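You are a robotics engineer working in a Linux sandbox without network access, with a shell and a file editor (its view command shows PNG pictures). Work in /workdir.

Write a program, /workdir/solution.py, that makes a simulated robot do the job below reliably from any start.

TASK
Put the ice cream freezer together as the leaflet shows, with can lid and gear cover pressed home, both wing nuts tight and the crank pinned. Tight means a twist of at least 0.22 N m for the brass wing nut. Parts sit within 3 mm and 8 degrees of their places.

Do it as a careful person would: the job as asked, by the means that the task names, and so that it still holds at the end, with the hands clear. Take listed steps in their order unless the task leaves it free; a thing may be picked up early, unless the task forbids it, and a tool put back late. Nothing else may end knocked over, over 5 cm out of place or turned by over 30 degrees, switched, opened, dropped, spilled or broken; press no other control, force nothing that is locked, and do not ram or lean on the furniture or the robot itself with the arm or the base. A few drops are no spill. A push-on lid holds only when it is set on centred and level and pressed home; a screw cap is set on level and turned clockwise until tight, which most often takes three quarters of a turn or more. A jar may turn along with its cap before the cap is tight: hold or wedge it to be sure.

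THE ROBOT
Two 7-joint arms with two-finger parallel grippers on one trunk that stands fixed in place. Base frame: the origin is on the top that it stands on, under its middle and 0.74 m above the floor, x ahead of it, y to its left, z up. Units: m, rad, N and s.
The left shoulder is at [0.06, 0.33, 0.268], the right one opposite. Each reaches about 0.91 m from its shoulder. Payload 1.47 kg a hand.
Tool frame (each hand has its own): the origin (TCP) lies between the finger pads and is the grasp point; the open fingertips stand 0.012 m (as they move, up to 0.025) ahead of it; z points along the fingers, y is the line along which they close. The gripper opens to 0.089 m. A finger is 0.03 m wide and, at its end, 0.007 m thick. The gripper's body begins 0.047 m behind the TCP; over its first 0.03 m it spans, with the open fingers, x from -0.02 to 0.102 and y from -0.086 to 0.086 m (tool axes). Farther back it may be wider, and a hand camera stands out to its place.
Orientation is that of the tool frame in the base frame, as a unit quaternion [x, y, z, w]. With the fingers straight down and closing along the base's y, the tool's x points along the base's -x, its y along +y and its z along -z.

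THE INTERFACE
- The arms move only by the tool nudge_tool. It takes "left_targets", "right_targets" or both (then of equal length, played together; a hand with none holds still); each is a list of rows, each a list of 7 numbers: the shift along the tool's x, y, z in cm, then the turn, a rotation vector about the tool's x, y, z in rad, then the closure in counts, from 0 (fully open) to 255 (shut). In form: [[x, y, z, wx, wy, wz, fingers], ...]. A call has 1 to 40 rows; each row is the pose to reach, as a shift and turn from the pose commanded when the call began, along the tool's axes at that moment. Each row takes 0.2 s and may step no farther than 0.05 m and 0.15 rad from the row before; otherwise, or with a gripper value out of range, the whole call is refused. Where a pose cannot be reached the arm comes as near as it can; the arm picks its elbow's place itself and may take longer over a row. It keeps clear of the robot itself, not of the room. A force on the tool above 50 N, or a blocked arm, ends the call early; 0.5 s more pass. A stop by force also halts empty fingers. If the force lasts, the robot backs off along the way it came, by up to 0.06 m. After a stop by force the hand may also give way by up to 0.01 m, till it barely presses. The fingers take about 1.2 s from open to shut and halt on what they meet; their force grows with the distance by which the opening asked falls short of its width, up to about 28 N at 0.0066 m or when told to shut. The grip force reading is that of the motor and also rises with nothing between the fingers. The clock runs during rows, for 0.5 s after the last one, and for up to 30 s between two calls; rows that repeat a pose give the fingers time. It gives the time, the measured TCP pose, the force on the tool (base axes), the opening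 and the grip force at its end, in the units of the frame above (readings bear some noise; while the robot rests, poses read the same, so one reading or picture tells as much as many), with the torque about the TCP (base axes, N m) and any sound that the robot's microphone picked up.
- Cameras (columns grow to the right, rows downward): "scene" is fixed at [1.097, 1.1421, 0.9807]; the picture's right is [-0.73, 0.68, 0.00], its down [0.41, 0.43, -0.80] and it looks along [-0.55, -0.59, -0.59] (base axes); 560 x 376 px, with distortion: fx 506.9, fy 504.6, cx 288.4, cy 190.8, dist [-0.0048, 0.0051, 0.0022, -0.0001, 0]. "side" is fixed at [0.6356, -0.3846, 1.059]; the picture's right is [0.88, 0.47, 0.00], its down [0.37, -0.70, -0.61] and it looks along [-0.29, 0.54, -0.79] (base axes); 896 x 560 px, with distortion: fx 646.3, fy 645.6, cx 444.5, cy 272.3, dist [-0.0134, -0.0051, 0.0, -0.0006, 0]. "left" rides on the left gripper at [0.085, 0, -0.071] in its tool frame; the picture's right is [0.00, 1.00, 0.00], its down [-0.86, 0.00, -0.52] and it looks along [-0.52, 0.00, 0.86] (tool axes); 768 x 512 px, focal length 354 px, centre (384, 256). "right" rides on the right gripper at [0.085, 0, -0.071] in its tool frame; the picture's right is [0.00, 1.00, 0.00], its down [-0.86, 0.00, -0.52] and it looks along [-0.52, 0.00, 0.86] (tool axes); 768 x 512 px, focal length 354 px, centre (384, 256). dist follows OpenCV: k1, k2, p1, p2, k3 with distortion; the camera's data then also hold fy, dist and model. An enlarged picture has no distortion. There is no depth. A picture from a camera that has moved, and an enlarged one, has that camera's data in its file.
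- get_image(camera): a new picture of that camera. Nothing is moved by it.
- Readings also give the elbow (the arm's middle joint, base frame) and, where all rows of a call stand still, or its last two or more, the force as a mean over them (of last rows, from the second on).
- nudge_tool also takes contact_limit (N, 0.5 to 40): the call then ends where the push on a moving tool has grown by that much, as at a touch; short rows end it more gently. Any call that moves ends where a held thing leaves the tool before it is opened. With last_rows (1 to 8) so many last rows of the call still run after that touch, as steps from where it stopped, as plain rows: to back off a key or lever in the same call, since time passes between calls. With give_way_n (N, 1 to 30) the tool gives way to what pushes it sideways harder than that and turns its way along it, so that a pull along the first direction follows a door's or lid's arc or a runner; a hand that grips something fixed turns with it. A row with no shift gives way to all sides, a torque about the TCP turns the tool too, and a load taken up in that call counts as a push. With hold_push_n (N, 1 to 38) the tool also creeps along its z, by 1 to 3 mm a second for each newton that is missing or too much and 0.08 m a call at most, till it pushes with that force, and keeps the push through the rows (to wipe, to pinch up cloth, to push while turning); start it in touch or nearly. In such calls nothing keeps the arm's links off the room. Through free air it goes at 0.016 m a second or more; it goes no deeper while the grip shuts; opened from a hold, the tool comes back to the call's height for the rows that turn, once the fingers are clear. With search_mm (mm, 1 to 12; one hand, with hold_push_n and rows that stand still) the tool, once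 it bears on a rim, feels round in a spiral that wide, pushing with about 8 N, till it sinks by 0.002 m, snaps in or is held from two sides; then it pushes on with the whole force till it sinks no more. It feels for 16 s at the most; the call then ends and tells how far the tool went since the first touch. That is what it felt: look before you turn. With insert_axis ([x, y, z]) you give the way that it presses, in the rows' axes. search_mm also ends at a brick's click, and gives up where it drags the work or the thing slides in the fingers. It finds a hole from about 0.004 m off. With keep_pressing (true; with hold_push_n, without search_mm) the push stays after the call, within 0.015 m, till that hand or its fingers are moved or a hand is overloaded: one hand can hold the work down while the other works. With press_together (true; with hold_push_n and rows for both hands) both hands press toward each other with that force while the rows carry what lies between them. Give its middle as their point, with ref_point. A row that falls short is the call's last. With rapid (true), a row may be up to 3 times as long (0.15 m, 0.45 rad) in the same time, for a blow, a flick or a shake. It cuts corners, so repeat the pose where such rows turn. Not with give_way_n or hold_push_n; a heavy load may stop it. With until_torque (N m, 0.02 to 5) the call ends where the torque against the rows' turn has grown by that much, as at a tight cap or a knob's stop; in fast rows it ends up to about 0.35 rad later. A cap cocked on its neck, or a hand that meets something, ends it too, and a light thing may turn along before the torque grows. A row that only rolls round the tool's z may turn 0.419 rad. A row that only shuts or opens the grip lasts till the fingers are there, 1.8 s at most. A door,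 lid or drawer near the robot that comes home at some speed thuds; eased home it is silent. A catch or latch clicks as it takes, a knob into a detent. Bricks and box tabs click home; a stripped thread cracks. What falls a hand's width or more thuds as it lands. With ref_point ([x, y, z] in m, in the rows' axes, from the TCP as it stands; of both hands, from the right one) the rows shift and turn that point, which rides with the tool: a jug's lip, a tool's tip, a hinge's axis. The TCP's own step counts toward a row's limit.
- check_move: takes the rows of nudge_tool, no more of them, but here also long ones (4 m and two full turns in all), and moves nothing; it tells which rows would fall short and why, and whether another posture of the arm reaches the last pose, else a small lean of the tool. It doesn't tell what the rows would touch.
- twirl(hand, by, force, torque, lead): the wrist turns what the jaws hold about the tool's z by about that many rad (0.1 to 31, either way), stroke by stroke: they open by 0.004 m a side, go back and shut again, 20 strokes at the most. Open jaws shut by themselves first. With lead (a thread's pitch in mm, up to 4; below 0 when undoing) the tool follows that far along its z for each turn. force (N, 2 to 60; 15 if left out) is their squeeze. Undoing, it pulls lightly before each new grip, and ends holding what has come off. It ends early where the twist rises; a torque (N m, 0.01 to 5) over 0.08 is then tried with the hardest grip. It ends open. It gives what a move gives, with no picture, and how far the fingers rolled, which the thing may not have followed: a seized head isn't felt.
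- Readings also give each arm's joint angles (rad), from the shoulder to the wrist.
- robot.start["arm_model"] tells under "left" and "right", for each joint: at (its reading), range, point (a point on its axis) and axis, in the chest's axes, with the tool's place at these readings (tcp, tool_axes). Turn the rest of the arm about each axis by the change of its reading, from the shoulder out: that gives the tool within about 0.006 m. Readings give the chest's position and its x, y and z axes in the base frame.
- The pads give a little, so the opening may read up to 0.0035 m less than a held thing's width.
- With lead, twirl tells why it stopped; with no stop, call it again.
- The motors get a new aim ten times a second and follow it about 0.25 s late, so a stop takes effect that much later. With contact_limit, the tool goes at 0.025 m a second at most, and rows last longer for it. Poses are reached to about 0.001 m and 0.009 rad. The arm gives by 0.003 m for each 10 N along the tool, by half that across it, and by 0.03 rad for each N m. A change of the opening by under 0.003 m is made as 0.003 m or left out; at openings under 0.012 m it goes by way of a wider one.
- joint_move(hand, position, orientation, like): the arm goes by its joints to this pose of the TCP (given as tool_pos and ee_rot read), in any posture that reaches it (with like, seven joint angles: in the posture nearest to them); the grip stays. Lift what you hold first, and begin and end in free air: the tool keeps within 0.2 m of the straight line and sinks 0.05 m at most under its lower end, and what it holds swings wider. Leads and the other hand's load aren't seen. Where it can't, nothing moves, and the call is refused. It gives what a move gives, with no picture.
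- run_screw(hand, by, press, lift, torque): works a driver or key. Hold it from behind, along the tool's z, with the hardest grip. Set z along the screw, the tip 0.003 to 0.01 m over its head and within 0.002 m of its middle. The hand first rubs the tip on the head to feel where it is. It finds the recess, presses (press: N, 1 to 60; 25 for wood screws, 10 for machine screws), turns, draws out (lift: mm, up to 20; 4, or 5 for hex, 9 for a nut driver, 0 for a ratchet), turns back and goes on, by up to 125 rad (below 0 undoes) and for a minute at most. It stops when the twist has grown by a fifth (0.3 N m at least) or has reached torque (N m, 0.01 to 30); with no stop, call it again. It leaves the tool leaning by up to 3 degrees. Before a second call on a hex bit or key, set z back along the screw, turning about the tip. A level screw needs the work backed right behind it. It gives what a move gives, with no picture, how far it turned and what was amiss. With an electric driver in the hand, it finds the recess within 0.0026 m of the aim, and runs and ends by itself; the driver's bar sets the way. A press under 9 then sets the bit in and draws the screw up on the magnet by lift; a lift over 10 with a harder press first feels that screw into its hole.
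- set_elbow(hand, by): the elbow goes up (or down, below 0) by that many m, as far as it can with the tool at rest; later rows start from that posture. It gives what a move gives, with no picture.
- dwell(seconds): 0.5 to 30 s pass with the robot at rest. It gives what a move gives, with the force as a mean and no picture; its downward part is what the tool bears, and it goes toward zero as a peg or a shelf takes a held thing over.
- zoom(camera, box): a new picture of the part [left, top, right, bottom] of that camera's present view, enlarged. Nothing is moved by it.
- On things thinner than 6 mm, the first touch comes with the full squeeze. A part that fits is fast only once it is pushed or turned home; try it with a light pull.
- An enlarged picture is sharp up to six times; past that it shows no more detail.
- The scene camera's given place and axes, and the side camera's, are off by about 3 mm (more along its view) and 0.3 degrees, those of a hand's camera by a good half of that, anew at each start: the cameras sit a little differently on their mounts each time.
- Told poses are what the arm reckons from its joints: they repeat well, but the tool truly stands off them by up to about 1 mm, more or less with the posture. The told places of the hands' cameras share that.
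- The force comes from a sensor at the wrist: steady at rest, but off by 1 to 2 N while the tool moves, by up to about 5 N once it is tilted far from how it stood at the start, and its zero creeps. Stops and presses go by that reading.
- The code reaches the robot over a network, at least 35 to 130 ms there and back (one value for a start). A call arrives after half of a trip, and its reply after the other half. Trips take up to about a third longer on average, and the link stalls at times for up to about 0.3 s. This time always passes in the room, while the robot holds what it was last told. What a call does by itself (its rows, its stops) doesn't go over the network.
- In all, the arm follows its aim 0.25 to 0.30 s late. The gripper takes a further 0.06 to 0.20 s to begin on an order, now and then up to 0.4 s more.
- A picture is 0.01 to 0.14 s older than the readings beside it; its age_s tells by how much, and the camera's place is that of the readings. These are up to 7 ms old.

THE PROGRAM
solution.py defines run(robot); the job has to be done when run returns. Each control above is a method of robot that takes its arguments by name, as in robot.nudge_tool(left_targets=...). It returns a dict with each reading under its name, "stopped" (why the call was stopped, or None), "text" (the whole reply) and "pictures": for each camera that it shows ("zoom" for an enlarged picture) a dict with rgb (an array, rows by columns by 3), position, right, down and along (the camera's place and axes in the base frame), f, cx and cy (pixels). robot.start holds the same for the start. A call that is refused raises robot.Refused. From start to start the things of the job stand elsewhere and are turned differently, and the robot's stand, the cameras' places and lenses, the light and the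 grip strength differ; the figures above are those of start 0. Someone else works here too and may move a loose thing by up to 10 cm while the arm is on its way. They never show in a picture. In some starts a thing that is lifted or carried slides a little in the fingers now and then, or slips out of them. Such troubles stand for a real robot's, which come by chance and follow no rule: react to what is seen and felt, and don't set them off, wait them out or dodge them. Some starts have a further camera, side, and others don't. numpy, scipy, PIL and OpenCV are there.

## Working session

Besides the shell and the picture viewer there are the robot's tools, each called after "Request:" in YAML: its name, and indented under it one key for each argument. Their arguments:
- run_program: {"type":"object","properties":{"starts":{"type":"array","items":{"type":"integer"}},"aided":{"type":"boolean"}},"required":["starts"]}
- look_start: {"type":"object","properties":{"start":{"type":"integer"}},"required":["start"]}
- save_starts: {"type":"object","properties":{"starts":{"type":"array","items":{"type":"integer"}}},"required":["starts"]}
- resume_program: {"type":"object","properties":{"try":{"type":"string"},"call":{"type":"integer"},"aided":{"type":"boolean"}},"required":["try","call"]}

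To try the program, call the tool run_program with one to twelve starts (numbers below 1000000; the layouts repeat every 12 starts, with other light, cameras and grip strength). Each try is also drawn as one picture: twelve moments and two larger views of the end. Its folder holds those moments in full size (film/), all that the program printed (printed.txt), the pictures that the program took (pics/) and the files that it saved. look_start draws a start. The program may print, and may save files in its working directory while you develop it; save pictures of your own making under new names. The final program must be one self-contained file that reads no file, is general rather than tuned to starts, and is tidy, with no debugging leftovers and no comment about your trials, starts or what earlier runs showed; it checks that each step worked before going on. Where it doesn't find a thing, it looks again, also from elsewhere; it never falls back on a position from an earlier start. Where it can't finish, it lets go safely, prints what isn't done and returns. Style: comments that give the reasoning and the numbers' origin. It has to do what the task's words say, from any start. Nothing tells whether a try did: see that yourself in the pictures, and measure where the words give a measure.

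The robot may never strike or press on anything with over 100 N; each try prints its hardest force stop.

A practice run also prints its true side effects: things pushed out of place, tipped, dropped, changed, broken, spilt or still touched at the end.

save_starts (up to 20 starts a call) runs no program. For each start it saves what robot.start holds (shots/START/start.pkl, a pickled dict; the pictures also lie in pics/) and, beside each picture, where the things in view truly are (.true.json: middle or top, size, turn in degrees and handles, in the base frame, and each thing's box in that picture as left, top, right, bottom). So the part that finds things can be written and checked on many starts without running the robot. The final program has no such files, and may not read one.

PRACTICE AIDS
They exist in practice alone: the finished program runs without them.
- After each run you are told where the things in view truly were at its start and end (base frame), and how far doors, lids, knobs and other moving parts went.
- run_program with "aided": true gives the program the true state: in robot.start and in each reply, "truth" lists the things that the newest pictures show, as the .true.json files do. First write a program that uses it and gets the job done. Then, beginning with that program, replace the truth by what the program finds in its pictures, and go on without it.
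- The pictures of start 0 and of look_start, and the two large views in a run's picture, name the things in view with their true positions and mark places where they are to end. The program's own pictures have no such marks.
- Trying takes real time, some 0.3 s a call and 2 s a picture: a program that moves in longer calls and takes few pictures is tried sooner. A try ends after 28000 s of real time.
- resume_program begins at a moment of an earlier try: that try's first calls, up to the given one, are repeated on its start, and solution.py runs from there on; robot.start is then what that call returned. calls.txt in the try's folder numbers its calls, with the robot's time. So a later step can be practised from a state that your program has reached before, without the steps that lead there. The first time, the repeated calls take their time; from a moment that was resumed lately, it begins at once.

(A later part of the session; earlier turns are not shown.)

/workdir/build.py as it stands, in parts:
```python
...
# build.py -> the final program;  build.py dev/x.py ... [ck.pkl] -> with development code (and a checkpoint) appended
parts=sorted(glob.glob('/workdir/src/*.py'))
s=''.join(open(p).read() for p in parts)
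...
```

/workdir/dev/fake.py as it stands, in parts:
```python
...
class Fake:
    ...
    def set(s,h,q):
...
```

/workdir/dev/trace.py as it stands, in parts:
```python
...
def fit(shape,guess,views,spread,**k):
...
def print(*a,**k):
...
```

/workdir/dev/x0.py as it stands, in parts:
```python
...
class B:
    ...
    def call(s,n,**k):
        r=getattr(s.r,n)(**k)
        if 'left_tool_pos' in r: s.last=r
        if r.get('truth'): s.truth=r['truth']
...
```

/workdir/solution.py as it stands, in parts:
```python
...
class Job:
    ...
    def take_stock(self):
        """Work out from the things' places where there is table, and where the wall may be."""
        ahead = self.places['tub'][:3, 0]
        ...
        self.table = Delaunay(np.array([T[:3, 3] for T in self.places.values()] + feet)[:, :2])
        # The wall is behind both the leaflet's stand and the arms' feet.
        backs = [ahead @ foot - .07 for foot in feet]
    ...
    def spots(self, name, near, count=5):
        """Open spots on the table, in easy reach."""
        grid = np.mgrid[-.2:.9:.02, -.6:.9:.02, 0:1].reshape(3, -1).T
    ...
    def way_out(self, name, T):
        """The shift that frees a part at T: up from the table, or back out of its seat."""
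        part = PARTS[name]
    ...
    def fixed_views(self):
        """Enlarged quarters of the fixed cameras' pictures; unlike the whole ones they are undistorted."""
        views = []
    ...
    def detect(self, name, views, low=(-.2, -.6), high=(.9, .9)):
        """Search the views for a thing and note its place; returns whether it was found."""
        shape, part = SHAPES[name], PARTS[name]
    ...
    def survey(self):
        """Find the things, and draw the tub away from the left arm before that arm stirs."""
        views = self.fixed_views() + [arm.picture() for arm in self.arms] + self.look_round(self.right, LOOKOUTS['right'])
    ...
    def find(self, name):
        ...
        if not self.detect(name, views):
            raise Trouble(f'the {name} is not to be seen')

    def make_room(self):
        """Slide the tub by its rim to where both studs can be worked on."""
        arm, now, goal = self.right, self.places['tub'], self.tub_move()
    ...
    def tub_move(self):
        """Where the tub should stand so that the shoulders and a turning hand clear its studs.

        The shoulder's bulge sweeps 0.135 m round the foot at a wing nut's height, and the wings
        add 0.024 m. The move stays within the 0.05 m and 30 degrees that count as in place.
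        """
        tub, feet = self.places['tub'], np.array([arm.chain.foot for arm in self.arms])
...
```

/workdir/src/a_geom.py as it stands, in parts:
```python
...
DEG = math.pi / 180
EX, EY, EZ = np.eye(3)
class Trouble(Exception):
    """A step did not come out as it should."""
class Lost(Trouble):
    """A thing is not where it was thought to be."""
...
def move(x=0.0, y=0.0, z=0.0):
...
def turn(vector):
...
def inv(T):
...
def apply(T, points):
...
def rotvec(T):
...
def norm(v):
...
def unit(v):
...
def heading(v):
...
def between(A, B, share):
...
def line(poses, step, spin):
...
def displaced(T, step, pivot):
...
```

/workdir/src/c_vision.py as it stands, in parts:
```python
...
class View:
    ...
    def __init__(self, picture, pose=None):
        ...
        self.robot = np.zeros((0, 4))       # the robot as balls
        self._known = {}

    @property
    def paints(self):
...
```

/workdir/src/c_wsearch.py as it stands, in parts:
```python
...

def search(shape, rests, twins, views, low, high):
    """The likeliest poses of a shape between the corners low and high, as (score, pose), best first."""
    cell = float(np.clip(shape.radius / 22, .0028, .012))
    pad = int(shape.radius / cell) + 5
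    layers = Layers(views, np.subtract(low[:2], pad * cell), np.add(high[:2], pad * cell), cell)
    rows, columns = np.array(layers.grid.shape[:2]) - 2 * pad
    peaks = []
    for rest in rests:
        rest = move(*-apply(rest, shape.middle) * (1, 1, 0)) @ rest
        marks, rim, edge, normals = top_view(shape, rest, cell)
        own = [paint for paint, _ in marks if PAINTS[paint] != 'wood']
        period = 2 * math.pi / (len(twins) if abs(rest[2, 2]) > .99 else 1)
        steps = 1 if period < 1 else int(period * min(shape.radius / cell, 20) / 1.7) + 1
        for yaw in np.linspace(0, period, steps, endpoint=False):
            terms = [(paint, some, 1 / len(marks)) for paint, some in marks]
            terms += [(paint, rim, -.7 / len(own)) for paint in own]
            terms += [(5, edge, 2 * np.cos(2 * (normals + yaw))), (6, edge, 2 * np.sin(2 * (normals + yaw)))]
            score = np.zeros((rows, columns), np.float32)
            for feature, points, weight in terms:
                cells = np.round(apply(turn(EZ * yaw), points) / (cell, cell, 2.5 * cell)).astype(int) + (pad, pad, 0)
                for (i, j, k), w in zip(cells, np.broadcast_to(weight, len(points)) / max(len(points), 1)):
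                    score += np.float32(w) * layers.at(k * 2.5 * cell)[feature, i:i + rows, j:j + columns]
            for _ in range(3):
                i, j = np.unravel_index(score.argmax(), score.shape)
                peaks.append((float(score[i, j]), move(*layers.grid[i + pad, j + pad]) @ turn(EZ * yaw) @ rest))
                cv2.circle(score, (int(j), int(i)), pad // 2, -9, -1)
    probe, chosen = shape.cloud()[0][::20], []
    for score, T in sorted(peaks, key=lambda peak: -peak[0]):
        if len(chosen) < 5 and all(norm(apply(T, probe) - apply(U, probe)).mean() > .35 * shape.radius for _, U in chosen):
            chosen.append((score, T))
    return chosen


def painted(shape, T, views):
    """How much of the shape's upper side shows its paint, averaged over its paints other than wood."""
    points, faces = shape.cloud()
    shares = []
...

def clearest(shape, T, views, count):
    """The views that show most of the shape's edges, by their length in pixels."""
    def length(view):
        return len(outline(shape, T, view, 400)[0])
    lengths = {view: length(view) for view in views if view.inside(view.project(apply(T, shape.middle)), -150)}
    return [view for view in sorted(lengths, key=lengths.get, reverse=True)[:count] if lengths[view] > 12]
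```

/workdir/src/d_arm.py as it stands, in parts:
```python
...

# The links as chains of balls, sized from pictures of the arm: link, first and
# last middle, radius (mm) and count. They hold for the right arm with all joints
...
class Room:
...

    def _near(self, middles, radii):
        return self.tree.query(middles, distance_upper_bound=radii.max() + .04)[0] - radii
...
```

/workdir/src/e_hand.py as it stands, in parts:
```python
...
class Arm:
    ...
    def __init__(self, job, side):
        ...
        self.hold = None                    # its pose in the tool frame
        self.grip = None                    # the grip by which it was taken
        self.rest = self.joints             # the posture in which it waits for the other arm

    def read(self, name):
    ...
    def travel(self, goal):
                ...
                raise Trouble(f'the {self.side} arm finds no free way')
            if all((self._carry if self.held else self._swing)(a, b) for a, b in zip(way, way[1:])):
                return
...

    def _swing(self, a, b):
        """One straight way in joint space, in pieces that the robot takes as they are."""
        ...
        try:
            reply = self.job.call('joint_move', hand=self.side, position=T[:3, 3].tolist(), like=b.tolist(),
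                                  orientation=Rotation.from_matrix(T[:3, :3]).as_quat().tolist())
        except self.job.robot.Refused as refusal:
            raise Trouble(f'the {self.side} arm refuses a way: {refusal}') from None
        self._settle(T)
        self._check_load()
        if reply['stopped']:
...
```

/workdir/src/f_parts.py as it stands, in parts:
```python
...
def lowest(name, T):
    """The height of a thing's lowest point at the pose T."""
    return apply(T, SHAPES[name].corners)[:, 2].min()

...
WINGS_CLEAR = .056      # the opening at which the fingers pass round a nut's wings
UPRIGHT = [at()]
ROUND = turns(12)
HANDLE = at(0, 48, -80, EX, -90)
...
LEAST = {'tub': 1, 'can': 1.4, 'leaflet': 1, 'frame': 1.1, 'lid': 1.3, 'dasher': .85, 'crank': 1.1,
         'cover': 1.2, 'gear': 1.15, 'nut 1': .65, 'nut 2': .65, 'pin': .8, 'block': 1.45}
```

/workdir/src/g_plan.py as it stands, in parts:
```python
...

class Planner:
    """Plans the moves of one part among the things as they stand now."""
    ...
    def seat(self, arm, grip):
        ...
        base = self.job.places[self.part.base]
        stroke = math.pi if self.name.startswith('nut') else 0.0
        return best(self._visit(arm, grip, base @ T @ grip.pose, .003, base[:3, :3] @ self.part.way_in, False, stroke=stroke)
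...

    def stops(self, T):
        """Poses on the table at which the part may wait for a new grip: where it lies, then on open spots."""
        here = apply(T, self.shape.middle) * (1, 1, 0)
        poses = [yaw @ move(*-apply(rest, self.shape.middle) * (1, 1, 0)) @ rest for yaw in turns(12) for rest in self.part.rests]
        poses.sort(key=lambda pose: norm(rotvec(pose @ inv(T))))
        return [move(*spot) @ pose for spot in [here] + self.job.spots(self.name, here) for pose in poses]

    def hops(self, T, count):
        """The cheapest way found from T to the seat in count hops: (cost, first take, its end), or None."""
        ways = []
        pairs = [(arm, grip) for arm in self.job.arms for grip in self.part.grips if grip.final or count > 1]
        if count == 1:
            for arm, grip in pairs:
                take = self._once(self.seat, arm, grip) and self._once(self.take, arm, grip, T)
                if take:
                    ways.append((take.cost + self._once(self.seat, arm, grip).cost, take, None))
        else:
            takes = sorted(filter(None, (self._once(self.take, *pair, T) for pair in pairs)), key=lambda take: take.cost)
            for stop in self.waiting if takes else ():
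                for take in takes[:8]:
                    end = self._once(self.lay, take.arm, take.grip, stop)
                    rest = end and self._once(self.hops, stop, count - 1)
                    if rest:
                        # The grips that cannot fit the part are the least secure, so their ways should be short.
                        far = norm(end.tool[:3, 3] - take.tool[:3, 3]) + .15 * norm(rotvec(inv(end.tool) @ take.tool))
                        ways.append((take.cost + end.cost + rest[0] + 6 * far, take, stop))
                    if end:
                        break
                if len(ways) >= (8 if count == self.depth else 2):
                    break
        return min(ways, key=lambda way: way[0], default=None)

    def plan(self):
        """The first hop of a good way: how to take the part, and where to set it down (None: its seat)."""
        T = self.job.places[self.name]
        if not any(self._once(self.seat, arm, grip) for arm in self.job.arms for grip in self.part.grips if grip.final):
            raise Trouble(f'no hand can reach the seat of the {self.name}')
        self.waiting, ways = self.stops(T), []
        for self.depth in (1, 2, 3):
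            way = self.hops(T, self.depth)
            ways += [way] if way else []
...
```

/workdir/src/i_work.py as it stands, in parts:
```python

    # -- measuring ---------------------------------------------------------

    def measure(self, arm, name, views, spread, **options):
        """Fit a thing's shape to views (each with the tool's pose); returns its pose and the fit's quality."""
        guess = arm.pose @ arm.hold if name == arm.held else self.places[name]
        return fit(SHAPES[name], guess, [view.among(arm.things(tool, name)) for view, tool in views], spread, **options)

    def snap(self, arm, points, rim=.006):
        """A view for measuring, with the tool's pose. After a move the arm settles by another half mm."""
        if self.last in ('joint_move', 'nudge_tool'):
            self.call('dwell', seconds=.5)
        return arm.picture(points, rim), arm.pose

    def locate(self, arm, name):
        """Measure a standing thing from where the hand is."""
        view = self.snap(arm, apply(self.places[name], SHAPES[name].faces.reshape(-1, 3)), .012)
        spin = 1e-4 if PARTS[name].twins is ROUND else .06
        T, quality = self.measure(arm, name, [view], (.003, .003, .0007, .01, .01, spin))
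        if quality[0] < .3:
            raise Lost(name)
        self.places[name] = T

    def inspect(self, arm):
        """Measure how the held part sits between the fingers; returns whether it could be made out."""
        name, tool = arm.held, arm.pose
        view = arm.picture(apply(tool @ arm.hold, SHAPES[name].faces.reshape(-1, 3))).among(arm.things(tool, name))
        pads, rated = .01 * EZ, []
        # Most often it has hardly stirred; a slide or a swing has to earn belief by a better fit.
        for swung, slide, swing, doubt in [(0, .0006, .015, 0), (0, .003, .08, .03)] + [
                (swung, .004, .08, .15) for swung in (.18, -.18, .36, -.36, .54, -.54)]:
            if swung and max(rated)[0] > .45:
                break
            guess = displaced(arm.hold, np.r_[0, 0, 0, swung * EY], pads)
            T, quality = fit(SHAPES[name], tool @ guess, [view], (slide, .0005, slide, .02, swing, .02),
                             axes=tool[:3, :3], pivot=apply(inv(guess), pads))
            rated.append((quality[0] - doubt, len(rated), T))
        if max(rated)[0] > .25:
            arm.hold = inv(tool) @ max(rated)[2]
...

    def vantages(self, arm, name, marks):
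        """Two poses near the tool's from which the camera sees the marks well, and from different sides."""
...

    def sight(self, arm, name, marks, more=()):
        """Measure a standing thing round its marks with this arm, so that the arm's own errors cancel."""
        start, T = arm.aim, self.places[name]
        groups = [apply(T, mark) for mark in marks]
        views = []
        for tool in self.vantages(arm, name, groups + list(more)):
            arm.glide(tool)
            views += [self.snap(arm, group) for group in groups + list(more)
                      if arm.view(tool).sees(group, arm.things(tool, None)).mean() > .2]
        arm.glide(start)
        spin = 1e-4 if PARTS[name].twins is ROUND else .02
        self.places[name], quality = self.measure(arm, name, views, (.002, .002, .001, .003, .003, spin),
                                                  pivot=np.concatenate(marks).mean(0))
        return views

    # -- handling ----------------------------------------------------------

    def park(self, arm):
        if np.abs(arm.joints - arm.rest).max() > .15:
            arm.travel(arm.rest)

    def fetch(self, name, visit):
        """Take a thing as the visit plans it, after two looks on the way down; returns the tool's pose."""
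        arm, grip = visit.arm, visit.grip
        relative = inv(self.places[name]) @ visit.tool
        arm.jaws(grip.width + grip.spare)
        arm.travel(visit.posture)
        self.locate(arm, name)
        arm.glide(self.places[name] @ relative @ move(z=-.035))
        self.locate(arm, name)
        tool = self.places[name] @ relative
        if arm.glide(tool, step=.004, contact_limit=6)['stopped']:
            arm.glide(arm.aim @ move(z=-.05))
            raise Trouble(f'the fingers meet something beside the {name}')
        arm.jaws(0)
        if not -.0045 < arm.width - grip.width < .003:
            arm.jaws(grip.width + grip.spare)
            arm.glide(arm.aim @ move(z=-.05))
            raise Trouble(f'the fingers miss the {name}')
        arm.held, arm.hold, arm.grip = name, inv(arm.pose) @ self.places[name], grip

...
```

View /tmp/m.png

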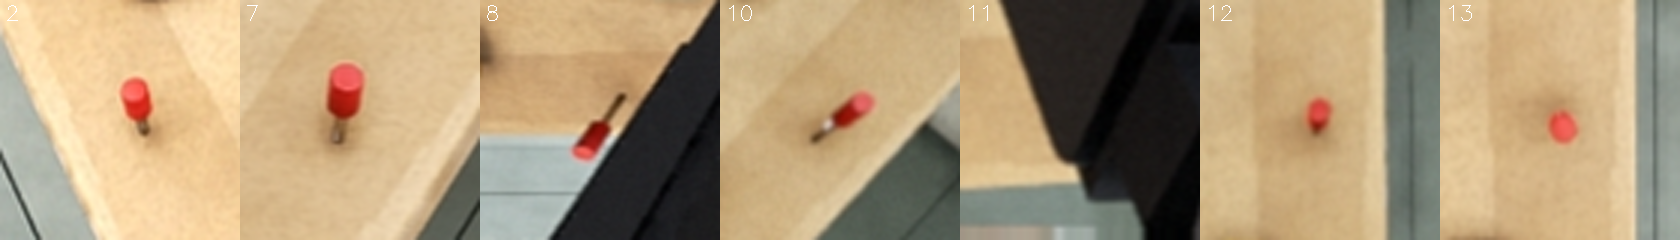

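```bash
cd /workdir; python3 - <<'E'
def sub(p,*pairs):
    p='/workdir/src/'+p; s=open(p).read()
    for a,b in pairs:
        assert a in s,(p,a); s=s.replace(a,b)
    open(p,'w').write(s)
sub('c_vision.py',("""        self._known = {}

    @property""","""        self.trust = 1.0                    # how well the camera's place is known
        self._known = {}

    @property"""))
s=open('/workdir/src/c_wsearch.py').read()
a=s.index('def search(shape'); b=s.index('def painted(')
s=s[:a]+'''def search(shape, rests, twins, views, low, high):
    """The three likeliest poses of a shape in each of its rests, between the corners low and high: (score, pose)."""
    cell = float(np.clip(shape.radius / 22, .0028, .012))
    pad = int(shape.radius / cell) + 5
    layers = Layers(views, np.subtract(low[:2], pad * cell), np.add(high[:2], pad * cell), cell)
    rows, columns = np.array(layers.grid.shape[:2]) - 2 * pad
    found = []
    for rest in rests:
        rest = move(*-apply(rest, shape.middle) * (1, 1, 0)) @ rest
        marks, rim, edge, normals = top_view(shape, rest, cell)
        own = [paint for paint, _ in marks if PAINTS[paint] != 'wood']
        period = 2 * math.pi / (len(twins) if abs(rest[2, 2]) > .99 else 1)
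        steps = 1 if period < 1 else int(period * min(shape.radius / cell, 20) / 1.7) + 1
        peaks, chosen = [], []
        for yaw in np.linspace(0, period, steps, endpoint=False):
            terms = [(paint, some, 1 / len(marks)) for paint, some in marks]
            terms += [(paint, rim, -.7 / len(own)) for paint in own]
            terms += [(5, edge, 2 * np.cos(2 * (normals + yaw))), (6, edge, 2 * np.sin(2 * (normals + yaw)))]
            score = np.zeros((rows, columns), np.float32)
            for feature, points, weight in terms:
                cells = np.round(apply(turn(EZ * yaw), points) / (cell, cell, 2.5 * cell)).astype(int) + (pad, pad, 0)
                for (i, j, k), w in zip(cells, np.broadcast_to(weight, len(points)) / max(len(points), 1)):
                    score += np.float32(w) * layers.at(k * 2.5 * cell)[feature, i:i + rows, j:j + columns]
            for _ in range(3):
                i, j = np.unravel_index(score.argmax(), score.shape)
                peaks.append((float(score[i, j]), move(*layers.grid[i + pad, j + pad]) @ turn(EZ * yaw) @ rest))
                cv2.circle(score, (int(j), int(i)), pad // 2, -9, -1)
        probe = shape.cloud()[0][::20]
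        for score, T in sorted(peaks, key=lambda peak: -peak[0]):
            if len(chosen) < 3 and all(norm(apply(T, probe) - apply(U, probe)).mean() > .35 * shape.radius for _, U in chosen):
                chosen.append((score, T))
        found += chosen
    return found


'''+s[b:]
a=s.index('def clearest(')
s=s[:a]+'''def clearest(shape, T, views, count):
    """The views that tell the shape's place best, by their trust and by the length of its edges in pixels."""
    lengths = {view: len(outline(shape, T, view, 400)[0]) for view in views
               if view.inside(view.project(apply(T, shape.middle)), -150)}
    worth = {view: length * view.trust for view, length in lengths.items() if length > 12}
    return [view for view in sorted(worth, key=worth.get, reverse=True)[:count] if worth[view] > .45 * max(worth.values())]
'''
open('/workdir/src/c_wsearch.py','w').write(s)
sub('e_hand.py',("""        try:
            reply = self.job.call('joint_move', hand=self.side, position=T[:3, 3].tolist(), like=b.tolist(),
                                  orientation=Rotation.from_matrix(T[:3, :3]).as_quat().tolist())
        except self.job.robot.Refused as refusal:
            raise Trouble(f'the {self.side} arm refuses a way: {refusal}') from None
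""","""        reply = self.job.call('joint_move', hand=self.side, position=T[:3, 3].tolist(), like=b.tolist(),
                              orientation=Rotation.from_matrix(T[:3, :3]).as_quat().tolist())
"""),("""        self.grip = None                    # the grip by which it was taken
""","""        self.grip = None                    # the grip by which it was taken
        self.source = None                  # where it was taken from
"""))
sub('f_parts.py',("'pin': .8,","'pin': .55,"),("UPRIGHT = [at()]\n","PRESSED, NUTS = ('lid', 'cover'), ('nut 1', 'nut 2')\nUPRIGHT = [at()]\n"))
sub('g_plan.py',("stroke = math.pi if self.name.startswith('nut') else 0.0","stroke = math.pi if self.name in NUTS else 0.0"))
s=open('/workdir/src/g_plan.py').read()
a=s.index('    def stops(self, T):')
s=s[:a]+'''    def stops(self, T):
        """Poses on the table at which the part may wait for a new grip: where it lay, at T, then on open spots."""
        here = apply(T, self.shape.middle) * (1, 1, 0)
        poses = [yaw @ move(*-apply(rest, self.shape.middle) * (1, 1, 0)) @ rest for yaw in turns(12) for rest in self.part.rests]
        poses.sort(key=lambda pose: norm(rotvec(pose @ inv(T))))
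        return [move(*spot) @ pose for spot in [here] + self.job.spots(self.name, here) for pose in poses]

    def hops(self, T, count):
        """The cheapest way found from T to the seat in count hops: (cost, first take, its end), or None."""
        pairs = [(arm, grip) for arm in self.job.arms for grip in self.part.grips]
        if count > 1:
            return self.relay(list(filter(None, (self._once(self.take, *pair, T) for pair in pairs))), count)
        ends = filter(None, (self._once(self.seat, arm, grip) for arm, grip in pairs if grip.final))
        both = [(self._once(self.take, end.arm, end.grip, T), end) for end in ends]
        return cheapest((take.cost + end.cost, take, None) for take, end in both if take)

    def relay(self, takes, count):
        """The same for a way that begins with one of the takes and ends its first hop on the table."""
        ways, takes = [], sorted(takes, key=lambda take: take.cost)[:8]
        for stop in self.waiting if takes else ():
            for take in takes:
                end = self._once(self.lay, take.arm, take.grip, stop)
                rest = end and self._once(self.hops, stop, count - 1)
                if rest:
                    # The grips that cannot fit the part are the least secure, so their ways should be short.
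                    far = norm(end.tool[:3, 3] - take.tool[:3, 3]) + .15 * norm(rotvec(inv(end.tool) @ take.tool))
                    ways.append((take.cost + end.cost + rest[0] + 6 * far, take, stop))
                if end:
                    break
            if len(ways) >= (8 if count == self.depth else 2):
                break
        return cheapest(ways)

    def plan(self):
        """The first hop of a good way: its cost, how to take the part, and where to set it down (None: its seat)."""
        T, ways = self.job.places[self.name], []
        self.waiting = self.stops(T)
        if any(self._once(self.seat, arm, grip) for arm in self.job.arms for grip in self.part.grips if grip.final):
            for self.depth in (1, 2, 3):
                ways += filter(None, [self.hops(T, self.depth)])
                if ways and cheapest(ways)[0] < 5 * self.depth + 6:
                    break
        return cheapest(ways)

    def put_by(self, arm, grip):
        """Where to set down the part that arm holds in this grip: best where it can go on from, else anywhere."""
        self.waiting = self.stops(arm.source)
        for self.depth in (2, 3):
            way = self.relay([Visit(0, arm, grip, arm.joints, arm.pose)], self.depth)
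            if way:
                return way[2]
        for stop in self.waiting:
            if self._once(self.lay, arm, grip, stop):
                return stop
        raise Trouble(f'the {self.name} cannot be set down as it is held')
'''
s=s.replace('''class Planner:''','''def cheapest(ways):
    return min(ways, key=lambda way: way[0], default=None)


class Planner:''')
open('/workdir/src/g_plan.py','w').write(s)
E
cat > src/h_job.py <<'E'


# ---------------------------------------------------------------------------
# The job
# ---------------------------------------------------------------------------

# Points on the table and camera places from which each hand sees its half of the reachable table.
LOOKOUTS = {'right': [((.33, -.1), (.4, -.17, .55)), ((.15, .1), (.24, .05, .55)), ((.38, .2), (.45, .15, .58))],
            'left': [((.45, .42), (.45, .42, .52)), ((.22, .62), (.28, .64, .5))]}


class Job:
    def __init__(self, robot):
        self.robot, self.state = robot, robot.start
        self.moved = False                  # whether the last call moved an arm
        self.snaps = 0                      # how many push fits were heard to go home
        self.places = {}                    # the poses of the things
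        self.lost = {}                      # the last poses of things that have to be looked for
        self.assembly = ['tub']             # the tub and what is fitted to it
        self.failures = []                  # arms with the tool poses at which something went wrong
        self.ahead = None                   # the level direction away from the wall
        self.wall = [(EX, -.14)]            # until it is known, nothing low goes far behind the feet
        self.table = None
        self.arms = self.left, self.right = Arm(self, 'left'), Arm(self, 'right')
        self.left.other, self.right.other = self.right, self.left

    def call(self, name, **arguments):
        try:
            reply = getattr(self.robot, name)(**arguments)
        except self.robot.Refused as refusal:
            raise Trouble(f'the robot refuses a call: {refusal}') from None
        if 'left_tool_pos' in reply:
            self.state = reply
        self.moved = name in ('joint_move', 'nudge_tool')
        self.snaps += any(row.startswith('heard') and 'snap' in row for row in reply['text'].splitlines())
        return reply

    # -- what is known of the scene ----------------------------------------

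    def note(self, name, T):
        """Note a thing's pose. What is fitted together moves along, level."""
        if name in self.assembly and name in self.places:
            before = self.places[name]
            step = np.r_[T[:3, 3] - before[:3, 3], rotvec(T @ inv(before)) * EZ]
            for other in self.assembly:
                self.places[other] = displaced(self.places[other], step, before[:3, 3])
        # A round part that has fallen over is reckoned with its x side up, as its grips are.
        if PARTS[name].twins is ROUND and abs(T[2, 2]) < .9:
            T = T @ turn(EZ * math.atan2(T[2, 1], T[2, 0]))
        self.places[name] = T

    def take_stock(self):
        """Work out from the things' places where there is table, and where the wall may be."""
        if self.ahead is None:              # the tub is set out square to the table
            self.ahead = unit(self.places['tub'][:3, 0] * (1, 1, 0))
        feet = [arm.chain.foot for arm in self.arms]
        self.table = Delaunay(np.array([T[:3, 3] for T in self.places.values()] + feet)[:, :2])
        # The wall is behind both the leaflet's stand and the arms' feet.
        backs = [self.ahead @ foot - .07 for foot in feet]
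        if 'leaflet' in self.places:
            backs.append((apply(self.places['leaflet'], [(-.193, y, 0) for y in (-.21, .21)]) @ self.ahead).min())
        self.wall = [(self.ahead, min(backs))]

    def spots(self, name, near, count=5):
        """Open spots on the table, in easy reach."""
        grid = np.mgrid[-.2:.9:.02, -.6:.9:.02, 0:1].reshape(3, -1).T
        grid = grid[self.table.find_simplex(grid[:, :2]) >= 0]
        things = np.concatenate([apply(T, SHAPES[other].cloud()[0][::5]) for other, T in self.places.items()
                                 if other != name] + [TRUNK[:5, :3]]) * (1, 1, 0)
        free = cKDTree(things).query(grid)[0] - SHAPES[name].radius
        reach = np.min([norm(grid - arm.chain.foot) for arm in self.arms], 0)
        merit = np.minimum(free, .1) - .5 * np.clip(np.abs(reach - .38) - .08, 0, 1) - .12 * norm(grid - near)
        merit[(free < .02) | (reach < .2)] = -9
        spots = []
        while len(spots) < count and merit.max() > -9:
            spots.append(grid[merit.argmax()])
            merit[norm(grid - spots[-1]) < .12] = -9
        return spots

    def off_seat(self, name, T):
        """How far a part at T is before its seat along its way in, how far beside that way, and how far askew."""
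        part = PARTS[name]
        T = inv(self.places[part.base]) @ T
        off, way = T[:3, 3] - part.seats[0][:3, 3], unit(part.way_in)
        askew = norm(rotvec(T)) if len(part.seats) == 1 else math.acos(np.clip(T[2, 2], -1, 1))
        return off @ way, norm(np.cross(off, way)), askew

    def seated(self, name):
        """Whether a part sits in its place: the task's 3 mm, and its 8 degrees less what a measure may be off."""
        short, beside, askew = self.off_seat(name, self.places[name])
        return math.hypot(short, beside) < .003 and askew < 6 * DEG

    def way_out(self, name, T):
        """The shift that frees a part at T: up from the table, or back out of its seat."""
        part = PARTS[name]
        if part.base in self.places:
            short, beside, _ = self.off_seat(name, T)
            if beside < .02 and -.01 < short < norm(part.way_in):
                return self.places[part.base][:3, :3] @ (part.way_in - short * unit(part.way_in))
        return .04 * EZ

    def choose_rests(self, swing=0.0):
        """Waiting postures: upper arm upright, hand high on the arm's own side.

        The shoulders bulge on one side. The left one's bulge points off the tub; swing turns them further.
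        """
        for arm in self.arms:
            mirror = arm.chain.mirror
            out = heading(self.ahead) - mirror * 60 * DEG if arm is self.left else -30 * DEG
            shoulder = heading(self.places['tub'][:3, 3] - arm.chain.foot) - 10 * DEG if arm is self.left else out
            for angle in (shoulder, shoulder + swing):
                rest = np.array([mirror * angle, -.15, mirror * (out - angle), 1.6, 0, 1.5, 0])
                if angle == shoulder or (abs(rest[2]) < 2.9 and arm.room().arm_gap(rest[None])[0] > .005):
                    arm.rest = rest

    def park(self, arm):
        if np.abs(arm.joints - arm.rest).max() > .15:
            arm.travel(arm.rest)

    # -- finding things ----------------------------------------------------

    def fixed_views(self):
        """Enlarged quarters of the fixed cameras' pictures; unlike the whole ones they are undistorted."""
        views = []
        for camera in sorted(set(self.robot.start['pictures']) - {'left', 'right'}):
            height, width = self.robot.start['pictures'][camera]['rgb'].shape[:2]
            for u, v in ((0, 0), (.45, 0), (0, .45), (.45, .45)):
                window = [int(x) for x in (u * width, v * height, (u + .55) * width, (v + .55) * height)]
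                view = View(self.call('zoom', camera=camera, box=window)['pictures']['zoom'])
                # From over a metre away, 3 mm and 0.3 degrees put things some 8 mm off.
                view.robot, view.trust = np.r_[TRUNK, self.left.body(), self.right.body()], .2
                views.append(view)
        return views

    def face(self, arm, point, eye):
        """Bring the hand's camera to eye, looking at point; returns whether the arm can get there."""
        along = unit(np.subtract(point, eye))
        camera = move(*eye) @ turn(np.cross(-EZ, along) / np.sinc(math.acos(-along[2]) / math.pi)) @ turn(EX * math.pi)
        room = arm.room() if arm.held else arm.room().holding(OPEN)
        tools = [camera @ roll @ inv(arm.mount) for roll in turns(8)]
        found = [room.postures([tool], arm.joints) for tool in tools if room.hand_gap([tool])[0] > .03]
        for _, posture, _ in sorted(filter(None, found), key=lambda found: found[0])[:2]:
            if arm.room().route(arm.joints, posture):
                arm.travel(posture)
                if not arm.held and arm.width < OPEN - .003:
                    arm.jaws(OPEN)
                return True
        return False

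    def look_round(self, arm):
        return [arm.picture() for point, eye in LOOKOUTS[arm.side] if self.face(arm, (*point, 0), eye)]

    def detect(self, name, views, low=(-.2, -.6), high=(.9, .9)):
        """Search the views for a thing and note its place; returns whether it was found."""
        shape, part = SHAPES[name], PARTS[name]
        own = (self.assembly if name in self.assembly else [name]) + [arm.held for arm in self.arms]
        things = [(SHAPES[other], T) for other, T in self.places.items() if other not in own]
        taken = [apply(T, other.middle) for other, T in things if other.radius < .07] + [9 * EZ]
        rests = [move(z=self.places[name][2, 3])] if name in self.assembly[1:] else part.rests
        views = [view.among(things) for view in views]
        rated = []
        for score, T in search(shape, rests, part.twins, views, low, high):
            if score > LEAST[name] and norm(apply(T, shape.middle) - taken).min() > .02:
                some = clearest(shape, T, views, 3)
                shift = max(shape.radius / 22, .004)
                T, quality = fit(shape, T, some, (shift, shift, .001, .01, .01, .08), count=120)
                paint = painted(shape, T, some)
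                if some and quality.mean() > .25 and (paint > .45 or name == 'block'):
                    rated.append((score / 2 + quality.mean() + paint, T))
        if not rated:
            return False
        T = max(rated, key=lambda pair: pair[0])[1]
        if name == 'tub':                   # only its pad tells its two ways round apart
            T = max((T @ twin for twin in turns(2)), key=lambda T: painted(Shape(('steel', PAD)), T, views))
        self.note(name, T)
        return True

    def survey(self):
        """Find the things, and draw the tub away from the left arm before that arm stirs."""
        for arm in self.arms:
            arm.calibrate()
        views = self.fixed_views() + [arm.picture() for arm in self.arms] + self.look_round(self.right)
        for name in LEAST:
            self.detect(name, views)
        if 'tub' not in self.places:
            self.find('tub')
        self.take_stock()
        views = [view.among([(SHAPES['tub'], self.places['tub'])]) for view in views]
        self.make_room()
        self.choose_rests()
        self.park(self.right)
        views += self.look_round(self.left)
        # With all views the search is made afresh; a first find stays only if its place is left over.
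        first, self.places = self.places, {'tub': self.places['tub']}
        for name in list(LEAST)[1:]:
            self.detect(name, views)
        for name, T in first.items():
            if name not in self.places and all(norm(T[:3, 3] - U[:3, 3]) > .025 for U in self.places.values()):
                self.places[name] = T
        self.lost = {name: None for name in ORDER if name not in self.places}
        self.take_stock()

    def find(self, name):
        """Look for a thing in its seat if it was on its way in, round its last place, then all over the table."""
        last = self.lost.get(name)
        if last is None or not (self.find_in_seat(name, last) or self.find_near(name, last)):
            views = self.fixed_views()
            for arm in self.arms[::-1]:
                views += self.look_round(arm)
                if self.detect(name, views) and self.find_near(name, self.places[name]):
                    break
                self.park(arm)
            else:
                raise Trouble(f'the {name} is not to be seen')
        self.lost.pop(name, None)

    def by_distance(self, point):
        return sorted(self.arms, key=lambda arm: norm(arm.pose[:3, 3] - point))

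    def find_in_seat(self, name, last):
        part = PARTS[name]
        if name in self.assembly or part.base not in self.assembly or self.off_seat(name, last)[1] > .02:
            return False
        seat = min((self.places[part.base] @ T for T in part.seats), key=lambda T: norm(rotvec(inv(T) @ last)))
        self.places[name] = move(z=.004 * (name in NUTS)) @ seat
        return self.examine(self.by_distance(seat[:3, 3])[0], name, False)

    def find_near(self, name, last):
        """Look from more and more sides; what is moved by a hand or falls mostly stays within 0.2 m."""
        middle, views = apply(last, SHAPES[name].middle) * (1, 1, 0), []
        height = .36 + (.2 if name in self.assembly else SHAPES[name].middle[2])
        for arm in self.by_distance(middle):
            for side in (0, -EX, -EY, EX, EY):
                if self.face(arm, middle, middle + .13 * side + height * EZ):
                    views.append(arm.picture())
                    if len(views) > 1 and self.detect(name, views[-3:], middle - .2, middle + .2) and self.examine(arm, name):
                        return True
            self.park(arm)
        return False

    def examine(self, arm, name, on_table=True):
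        """Look closely at a find, from two sides, to tell how it lies; returns whether it is really there."""
        shape, views = SHAPES[name], []
        middle = apply(self.places[name], shape.middle)
        open_side = heading(middle - self.places['tub'][:3, 3])
        for side in (30, -30, 90, -90, 150, -150):
            eye = middle + (.17 + 1.2 * shape.radius) * unit(.45 * turn(EZ * (open_side + side * DEG))[:3, 0] + EZ)
            if len(views) < 2 and self.face(arm, middle, eye):
                views.append(self.snap(arm, apply(self.places[name], shape.corners), .025))
        if views and on_table:
            self.detect(name, [view for view, _ in views], middle - .025, middle + .025)
        if views and self.refine(arm, name, views, .003) < .4:
            if name not in self.assembly:
                del self.places[name]
            return False
        return True

    # -- making room -------------------------------------------------------

    def make_room(self):
        """Slide the tub by its rim to where both studs can be worked on."""
        arm, goal = self.right, self.tub_move()
        for _ in range(3):
            now = self.places['tub']
            if np.allclose(now, goal):
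                return
            planner = Planner(self, 'tub')
            both = [(planner.take(arm, grip, now), planner.take(arm, grip, goal)) for grip in planner.part.grips]
            visit = best(a._replace(cost=a.cost + b.cost) for a, b in both if a and b)
            if visit is None:
                return
            try:
                self.fetch('tub', visit)
                arm.glide(goal @ inv(arm.hold), step=.004, spin=.03, contact_limit=25)
                self.release(arm, visit.grip.spare)
                self.locate(arm, 'tub', .005)
                return
            except Trouble as trouble:
                self.recover(trouble)
                if 'tub' in self.lost:
                    self.find('tub')
                if norm(self.places['tub'][:3, 3] - now[:3, 3]) > .05:      # then it was not the robot's doing
                    goal = self.tub_move()

    def tub_move(self):
        """Where the tub should stand so that the shoulders and a turning hand clear its studs.

        The shoulder's bulge sweeps 0.135 m round the foot at a wing nut's height, and the wings
        add 0.024 m. The move stays within the 0.05 m and 30 degrees that count as in place.
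        """
        tub, feet = self.places['tub'], np.array([arm.chain.foot for arm in self.arms])
        others = {name: apply(T, SHAPES[name].cloud()[0]) for name, T in self.places.items() if name != 'tub'}
        points = np.concatenate([*others.values(), [9 * EX]])
        # The tub's wall widens by 1 in 15 from a radius of 0.083 m.
        walls = .083 + points[:, 2] / 15
        handles = np.array([apply(T, PARTS[name].grips[0].pose[:3, 3] if name == 'dasher' else SHAPES[name].middle)
                            for name, T in self.places.items() if name in ORDER] + [9 * EX])

        def rate(step, spin):
            T = move(*step) @ tub @ turn(EZ * spin)
            gaps = [(norm((points - tub[:3, 3] - share * step)[:, :2]) - walls).min() for share in (0, .5, 1)]
            ends = apply(T, [(-.106, 0, 0), (.106, 0, 0), (0, .14, 0)])
            tight = np.clip((.168, .168, .19) - norm(ends[:, None] - feet).min(1), 0, 1).sum()
            crowded = np.clip(.17 - norm((handles - T[:3, 3])[:, :2]), 0, 1)
            effort = .05 * norm(step) + .01 * abs(spin) + .008 * bool(norm(step) or spin)
            return tight + 6 * crowded @ crowded + effort + (min(gaps) < min(.008, gaps[0])), T

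        rated = [rate(size * T[:3, 0], spin * DEG) for size in (0, .015, .03, .042) for T in turns(18 if size else 1)
                 for spin in (0, -12, 12, -24, 24)]
        goals = [T for cost, T in sorted(rated, key=lambda pair: pair[0])[:30] if cost < 1]
        return next((T for T in goals if self.nuts_in_reach(T)), goals[0])

    def nuts_in_reach(self, tub):
        """Whether a hand could turn each of the nuts, were the tub at that pose."""
        trial = copy.copy(self)
        trial.places = {name: T for name, T in self.places.items() if name not in ORDER}
        trial.places.update(tub=tub, frame=tub @ PARTS['frame'].seats[0])
        trial.arms = trial.left, trial.right = copy.copy(self.left), copy.copy(self.right)
        for arm, other in zip(trial.arms, trial.arms[::-1]):
            arm.job, arm.other = trial, other
        trial.choose_rests()
        return all(any(Planner(trial, name).seat(arm, PARTS[name].grips[0]) for arm in trial.arms) for name in NUTS)
E
python3 - <<'E'
s=open('/workdir/src/i_work.py').read()
a=s.index('    def vantages('); b=s.index('    def sight(')
vant=s[a:b]
a=s.index('    def inspect('); b=s.index('    def vantages(')
insp=s[a:b].replace("SHAPES[name].faces.reshape(-1, 3)","SHAPES[name].corners")
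open('/workdir/src/i_work.py','w').write('''
    # -- measuring ---------------------------------------------------------

    def measure(self, arm, name, views, spread, **options):
        """Fit a standing thing's shape to views (each with the tool's pose); returns its pose and the fit's quality."""
        T, quality = fit(SHAPES[name], self.places[name], [view.among(arm.things(tool, name)) for view, tool in views],
                         spread, **options)
        return T, quality.max(initial=0)

    def snap(self, arm, points, rim=.006):
        """A view for measuring, with the tool's pose. After a move the arm settles by another half mm."""
        if self.moved:
            self.call('dwell', seconds=.5)
        return arm.picture(points, rim), arm.pose

    def refine(self, arm, name, views, shift):
        """Measure a thing that may be off by shift; returns the fit's quality (some 0.7 if right, under 0.3 if wrong)."""
        T = self.places[name]
        if abs(lowest(name, T)) < .003:
            self.places[name] = T = resting(name, T)[0]
        spin = 1e-4 if PARTS[name].twins is ROUND and T[2, 2] > .9 else .06
        T, quality = self.measure(arm, name, views, (shift, shift, .0007, .01, .01, spin))
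        if quality < .6 and name not in self.assembly:      # it may have rocked over, or lean on something
            tilted, better = self.measure(arm, name, views, (shift, shift, .003, .17, .17, 2 * spin))
            if better > quality + .12:
                T, quality = tilted, better
        if quality > .3:
            self.note(name, T)
        return quality

    def locate(self, arm, name, shift=.003):
        """Measure a standing thing from where the hand is."""
        view = self.snap(arm, apply(self.places[name], SHAPES[name].corners), .003 + 3 * shift)
        if self.refine(arm, name, [view], shift) < .33:
            raise Lost(name)

'''+insp+vant+'''    def sight(self, arm, name, marks, more=()):
        """Measure a fitted thing round its marks with this arm, so that the arm's own errors cancel."""
        start = arm.aim
        groups = [apply(self.places[name], mark) for mark in marks] + list(more)
        views = []
        for tool in self.vantages(arm, name, groups):
            arm.glide(tool)
            views += [self.snap(arm, group) for group in groups if arm.view(tool).sees(group, arm.things(tool, None)).mean() > .2]
        arm.glide(start)
        spin = 1e-4 if PARTS[name].twins is ROUND else .02
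        for shift in (.002, .006):
            T, quality = self.measure(arm, name, views, (shift, shift, .001, .003, .003, spin), pivot=np.concatenate(marks).mean(0))
            if quality > .4:
                self.note(name, T)
                return views
        raise Lost(name)

    # -- handling ----------------------------------------------------------

    def fetch(self, name, visit):
        """Take a thing as the visit plans it, after two looks on the way down."""
        arm, grip = visit.arm, visit.grip
        relative = inv(self.places[name]) @ visit.tool
        self.failures.append((arm, visit.tool))             # until it has worked
        arm.jaws(grip.width + grip.spare)
        arm.travel(visit.posture)
        self.locate(arm, name, .005)
        tool, room = self.places[name] @ relative, arm.room([name])
        if (norm(np.cross(tool[:3, 1], visit.tool[:3, 1])) > .2 or room.hand_gap([tool], -.002)[0] < 0
                or not room.postures([arm.pose, tool], arm.joints, arm.joints)):
            raise Trouble(f'the {name} lies otherwise than was thought')
        arm.glide(tool @ move(z=-.035))
        self.locate(arm, name)
        tool = self.places[name] @ relative
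        tool = move(z=max(.001 - Room.height(hand_balls(grip.width), tool), 0)) @ tool
        arm.glide(tool, step=.004, contact_limit=6)
        if norm(arm.pose[:3, 3] - tool[:3, 3]) > .003:
            raise Trouble(f'the fingers meet something beside the {name}')
        arm.jaws(0)
        if not -.0045 < arm.width - grip.width < .003:
            arm.jaws(grip.width + grip.spare)
            raise Trouble(f'the fingers miss the {name}')
        arm.held, arm.hold, arm.grip, arm.source = name, inv(arm.pose) @ self.places[name], grip, self.places[name]
        self.failures.pop()

    def lift(self, arm):
        arm.glide(move(*self.way_out(arm.held, arm.source)) @ arm.aim, step=.01)
        self.inspect(arm)

    def release(self, arm, spare):
        """Open the fingers by spare and draw them back."""
        self.places[arm.held], arm.held = arm.pose @ arm.hold, None
        arm.jaws(arm.grip.width + spare)
        arm.glide(arm.aim @ move(z=-.02), step=.005)
        arm.glide(arm.aim @ move(z=.02 - BACK))

    def as_held(self, arm):
        return Grip(inv(arm.hold), arm.grip.width, arm.grip.spare, arm.grip.final, 0)

    def lay(self, arm, stop=None):
        """Set the held part down on the table, at the pose stop if it can be done as it is held."""
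        name, grip = arm.held, self.as_held(arm)
        planner = Planner(self, name)
        if stop is None or not planner.lay(arm, grip, stop):
            stop = planner.put_by(arm, grip)
        visit = planner.lay(arm, grip, stop)
        goal = visit.tool @ arm.hold
        arm.travel(visit.posture)
        self.inspect(arm)
        tool = goal @ inv(arm.hold)
        arm.glide(move(z=.006) @ tool, step=.015)
        arm.glide(move(z=-.003) @ tool, step=.001, contact_limit=3)
        self.release(arm, grip.spare)
        self.places[name] = stop
        self.locate(arm, name)

    def recover(self, trouble):
        """After a trouble, draw empty hands back from whatever they are near, and mark what is lost."""
        print(f'{trouble}; trying again')
        for arm in self.arms:
            back = [arm.pose, arm.pose @ move(z=-.05)]
            room = arm.room()
            if not arm.held and room.hand_gap(back[:1])[0] < .04 and room.hand_gap(back[1:])[0] > 0:
                arm.glide(back[1], step=.01, contact_limit=15)
        if isinstance(trouble, Lost):
            if trouble.name in self.assembly:               # the frame hides much of the tub
                name = 'frame' if 'frame' in self.assembly else 'tub'
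                self.lost[name] = self.places[name]
            else:
                self.lost[trouble.name] = self.places.pop(trouble.name)
''')
p='/workdir/src/d_arm.py'; s=open(p).read()
s=s.replace('''    def _near(self, middles, radii):''','''    @staticmethod
    def height(balls, tool):
        """How high the lowest of the balls is over the table, with the tool at a pose."""
        return (apply(tool, balls[:, :3])[:, 2] - balls[:, 3]).min()

    def _near(self, middles, radii):''')
open(p,'w').write(s)
E
cat > src/j_fit.py <<'E'

    # -- fitting -----------------------------------------------------------

    def line_up(self, arm, visit):
        """Bring the held part before its seat and measure both.

        Returns the seat, the way out of it and how far the dasher's shaft leans off that way.
        """
        part = PARTS[arm.held]
        relative = inv(self.places[part.base]) @ visit.tool @ inv(visit.grip.pose)
        arm.travel(visit.posture)
        views = self.sight(arm, part.base, part.marks, [apply(self.places['dasher'], SHAFT_END)] if part.threaded else [])
        base, lean = self.places[part.base], np.zeros(3)
        seat = base @ relative
        if part.threaded:
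            self.places['dasher'], _ = self.measure(arm, 'dasher', views, (.0007, .0007, .0005, .012, .012, .02), pivot=0 * EZ)
            lean = (apply(self.places['dasher'], SHAFT_END.mean(0)) - seat[:3, 3]) * (1, 1, 0)
        return seat, base[:3, :3] @ unit(part.way_in), lean

    def insert(self, arm, seat, way, lean):
        """Move the held part into its seat until it touches; returns how far it is short of it."""
        part = PARTS[arm.held]
        entry = part.entry

        def tool(short):
            # Once the shaft is 5 mm in the hole, the part draws it to the middle.
            return move(*way * short + lean * np.interp(entry - short, (.005, .012), (1, 0))) @ seat @ inv(arm.hold)

        arm.glide(tool(entry + .012), spin=.06)
        self.inspect(arm)
        arm.glide(tool(entry + .004), step=.003, spin=.02)
        shorts = [entry + .004]
        while shorts[-1] > -.006:           # slowly wherever it may touch
            shorts.append(shorts[-1] - (.004 if .022 < shorts[-1] < entry - .018 else .0012))
        rows, short, felt = [tool(short) for short in shorts], math.inf, False
        for _ in range(12):
            arm.play(rows, contact_limit=5)
            before, short = short, way @ ((arm.pose @ arm.hold)[:3, 3] - seat[:3, 3])
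            if short < part.slack or (felt and short > before - .0003):
                break
            if short > before - .0003:      # it stands on a rim, so the hand feels round for the hole
                felt = True
                arm.play([arm.aim] * 3, hold_push_n=7, search_mm=3, insert_axis=(-way @ arm.aim[:3, :3]).tolist())
            # A chamfer has pushed the hand aside; going on from there follows it.
            rows = line([arm.aim, move(*-way * (short + .004)) @ arm.aim], .0012, 1)
        return short

    def press(self, arm, snaps):
        """Press a lid or cover home; returns whether it holds. Push fits take up to 35 N."""
        arm.play([arm.aim] * 15, hold_push_n=38)
        if self.snaps == snaps:             # the arm gives 0.3 mm a newton, so this adds some 7 N
            arm.play([arm.aim @ move(z=.002 * k / 4) for k in (1, 2, 3, 4, 4, 4)])
        arm.glide(arm.aim @ move(z=-.001))
        if self.snaps > snaps:
            return True
        # Unheard, it is tried with a pull that is less than the 5 N that may undo it.
        down = arm.pose
        arm.glide(down, step=.002)
        arm.glide(move(z=.004) @ down, step=.0005, contact_limit=3.5)
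        holds = arm.force[2] < -3
        arm.glide(down, step=.001)
        return holds

    def stroke(self, arm, axis, sweep, drift, step):
        """Turn the gripped nut clockwise by sweep about the upright through axis; returns whether it gets tight."""
        start, zero, done = arm.aim, arm.read('ft_torque')[2], 0.0

        def turned(T, angle):
            return displaced(T, np.r_[0, 0, 0, -angle * EZ], axis)

        # Rows may turn 0.419 rad if they only roll round the tool's z, and else 0.15 rad.
        step = step if start[2, 2] < -.9999 else min(step, .13)
        while done < sweep - .05:
            before = arm.aim
            if arm.read('ft_torque')[2] - zero < .06:
                angles = np.linspace(done, sweep, int((sweep - done) / step) + 2)[1:]
                rows = [move(*drift * (math.cos(done) - math.cos(a)) / 2) @ turned(before, a - done) for a in angles]
                if not arm.play(rows, hold_push_n=3, until_torque=.1)['stopped']:
                    return False
            else:                           # on its seat the twist grows by some 1.5 N m a rad
                arm.play([turned(before, .035)] * 3)
                if arm.read('ft_torque')[2] - zero > TIGHT:
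                    return True
            done += max((heading(before[:3, 0]) - heading(arm.aim[:3, 0]) + 1) % (2 * math.pi) - 1, .02)
        return False

    def screw(self, arm, name):
        """Turn a nut down its stud until it is tight, by half turns that begin as the hand stands now."""
        shape, grip = SHAPES[name], PARTS[name].grips[0]
        posture, yaw, drift, heights = arm.joints, heading(arm.aim[:3, 0]), np.zeros(3), []
        gripped = bool(arm.held)
        if gripped:
            self.places[name], arm.held = arm.pose @ arm.hold, None
        for _ in range(24):                 # it has 8 mm to go, at 0.7 mm a stroke
            nut, skip = self.places[name], 0.0
            if not gripped:
                # The fingers close between the wings if these are within 25 degrees of straight.
                skip = (yaw - heading(nut[:3, 0]) + .42) % math.pi - .42
                skip = skip if skip > .42 else 0.0
                tool, goal = move(*nut[:3, 3]) @ turn(EZ * yaw) @ grip.pose, posture
                for angle in np.linspace(0, skip, 8):
                    goal = arm.chain.solve(tool @ turn(EZ * angle), goal[None], 8)[0][0]
                arm.swing(arm.joints, goal)
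                arm.jaws(0)
            before, short = arm.pose, self.off_seat(name, nut)[0]
            tight = self.stroke(arm, nut[:3, 3], math.pi - skip, drift, .35 if short > .0025 else .12)
            if tight and short > .004:      # crossed on the thread: half a turn back frees it
                arm.glide(*(between(arm.aim, before, share) for share in (.5, 1)))
                tight = False
            pull = arm.force
            self.places[name] = displaced(nut, np.r_[0, 0, -.0005, rotvec(arm.pose @ inv(before)) * EZ], nut[:3, 3])
            arm.jaws(WINGS_CLEAR)
            # What pulled sideways at this stroke's end is allowed for in the next, at 0.2 mm a newton.
            drift, gripped = drift + (pull - arm.force) * (1, 1, 0) * .0002, False
            view = self.snap(arm, apply(self.places[name], shape.corners))
            nut, quality = self.measure(arm, name, [view], (.0005, .0005, .0012, .005, .005, .25))
            if quality < .3:
                raise Lost(name)
            self.places[name] = nut
            heights.append(nut[2, 3])
            if tight:
                arm.glide(arm.aim @ move(z=-BACK))
                return
        raise Trouble(f'the {name} does not get tight')

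    def rejoin(self, name):
        """Go on with a nut that is on its stud."""
        grip, planner = PARTS[name].grips[0], Planner(self, name)
        visit = best(planner.seat(arm, grip) for arm in self.arms)
        if visit is None:
            raise Trouble(f'no hand can reach the {name}')
        arm = visit.arm
        self.park(arm.other)
        arm.jaws(WINGS_CLEAR)
        arm.travel(visit.posture)
        self.locate(arm, name)
        arm.glide(move(*self.places[name][:3, 3]) @ turn(EZ * heading(visit.tool[:3, 0])) @ grip.pose, step=.004, contact_limit=6)
        self.screw(arm, name)

    def mount(self, arm):
        """Fit the held part and let go of it; returns False if it has to be taken anew for that."""
        name, part = arm.held, PARTS[arm.held]
        for _ in range(3):
            visit = arm.grip.final and Planner(self, name).seat(arm, self.as_held(arm))
            if not visit:
                return False
            self.failures.append((arm, visit.tool))         # until it has worked
            seat, way, lean = self.line_up(arm, visit)
            snaps = self.snaps
            short = self.insert(arm, seat, way, lean)
            if short < part.slack and (name not in PRESSED or self.press(arm, snaps)):
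                self.failures.pop()
                if name in NUTS:
                    self.screw(arm, name)
                else:
                    self.release(arm, .006)
                return True
            print(f'the {name} does not go home; trying again')
            arm.glide(move(*way * (norm(part.way_in) - short)) @ arm.aim, step=.004)
        return False

    def plan(self, name):
        """How to take a part and where to, if need be with the waiting arm's shoulder turned out of the way."""
        for swing in (0, -70, 90):
            self.choose_rests(swing * DEG)
            way = Planner(self, name).plan()
            if way:
                return way[1:]
        raise Trouble(f'no hand can take the {name} to its place')

    def advance(self, name):
        """Bring a part on by one hop; returns whether it is fitted now."""
        for other in [other for other in self.lost if other == name or other in self.assembly]:
            self.find(other)
        arm, stop = next((arm for arm in self.arms if arm.held), None), None
        if arm is None:
            short, beside, askew = self.off_seat(name, self.places[name])
            if name in NUTS and short < PARTS[name].slack and beside < .003 and askew < 8 * DEG:
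                self.rejoin(name)
                return self.seated(name)
            if name not in PRESSED and self.seated(name):
                return True
            take, stop = self.plan(name)
            arm = take.arm
            self.park(arm.other)
            self.fetch(name, take)
            self.lift(arm)
        self.park(arm.other)
        if stop is not None or not self.mount(arm):
            self.lay(arm, stop)
            return False
        self.locate(arm, name)
        return self.seated(name)

    def install(self, name):
        for _ in range(12):
            try:
                if self.advance(name):
                    self.assembly.append(name)
                    return
            except Trouble as trouble:
                self.recover(trouble)
        raise Trouble(f'the {name} cannot be fitted')

    def stand_clear(self):
        """Put down what is in a hand, and bring both arms to rest."""
        for arm in self.arms:
            try:
                if arm.held:
                    self.lay(arm)
                self.park(arm)
            except Trouble as trouble:
                print(trouble)


def run(robot):
    job = Job(robot)
    try:
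        job.survey()
        for name in ORDER:
            job.install(name)
        print('the freezer is put together')
    except Trouble as trouble:
        print(f'{trouble}; not fitted:', ', '.join(name for name in ORDER if name not in job.assembly))
    job.stand_clear()
E
sed -i 's/self\._swing/self.swing/g; s/def _swing/def swing/' src/e_hand.py
grep -n "_swing\|overlook\|\.last\b" src/*.py dev/trace.py dev/feas.py
```

```text
dev/trace.py:37:        while f.f_code.co_name in('play','glide','_swing','_carry','<genexpr>'): f=f.f_back
```

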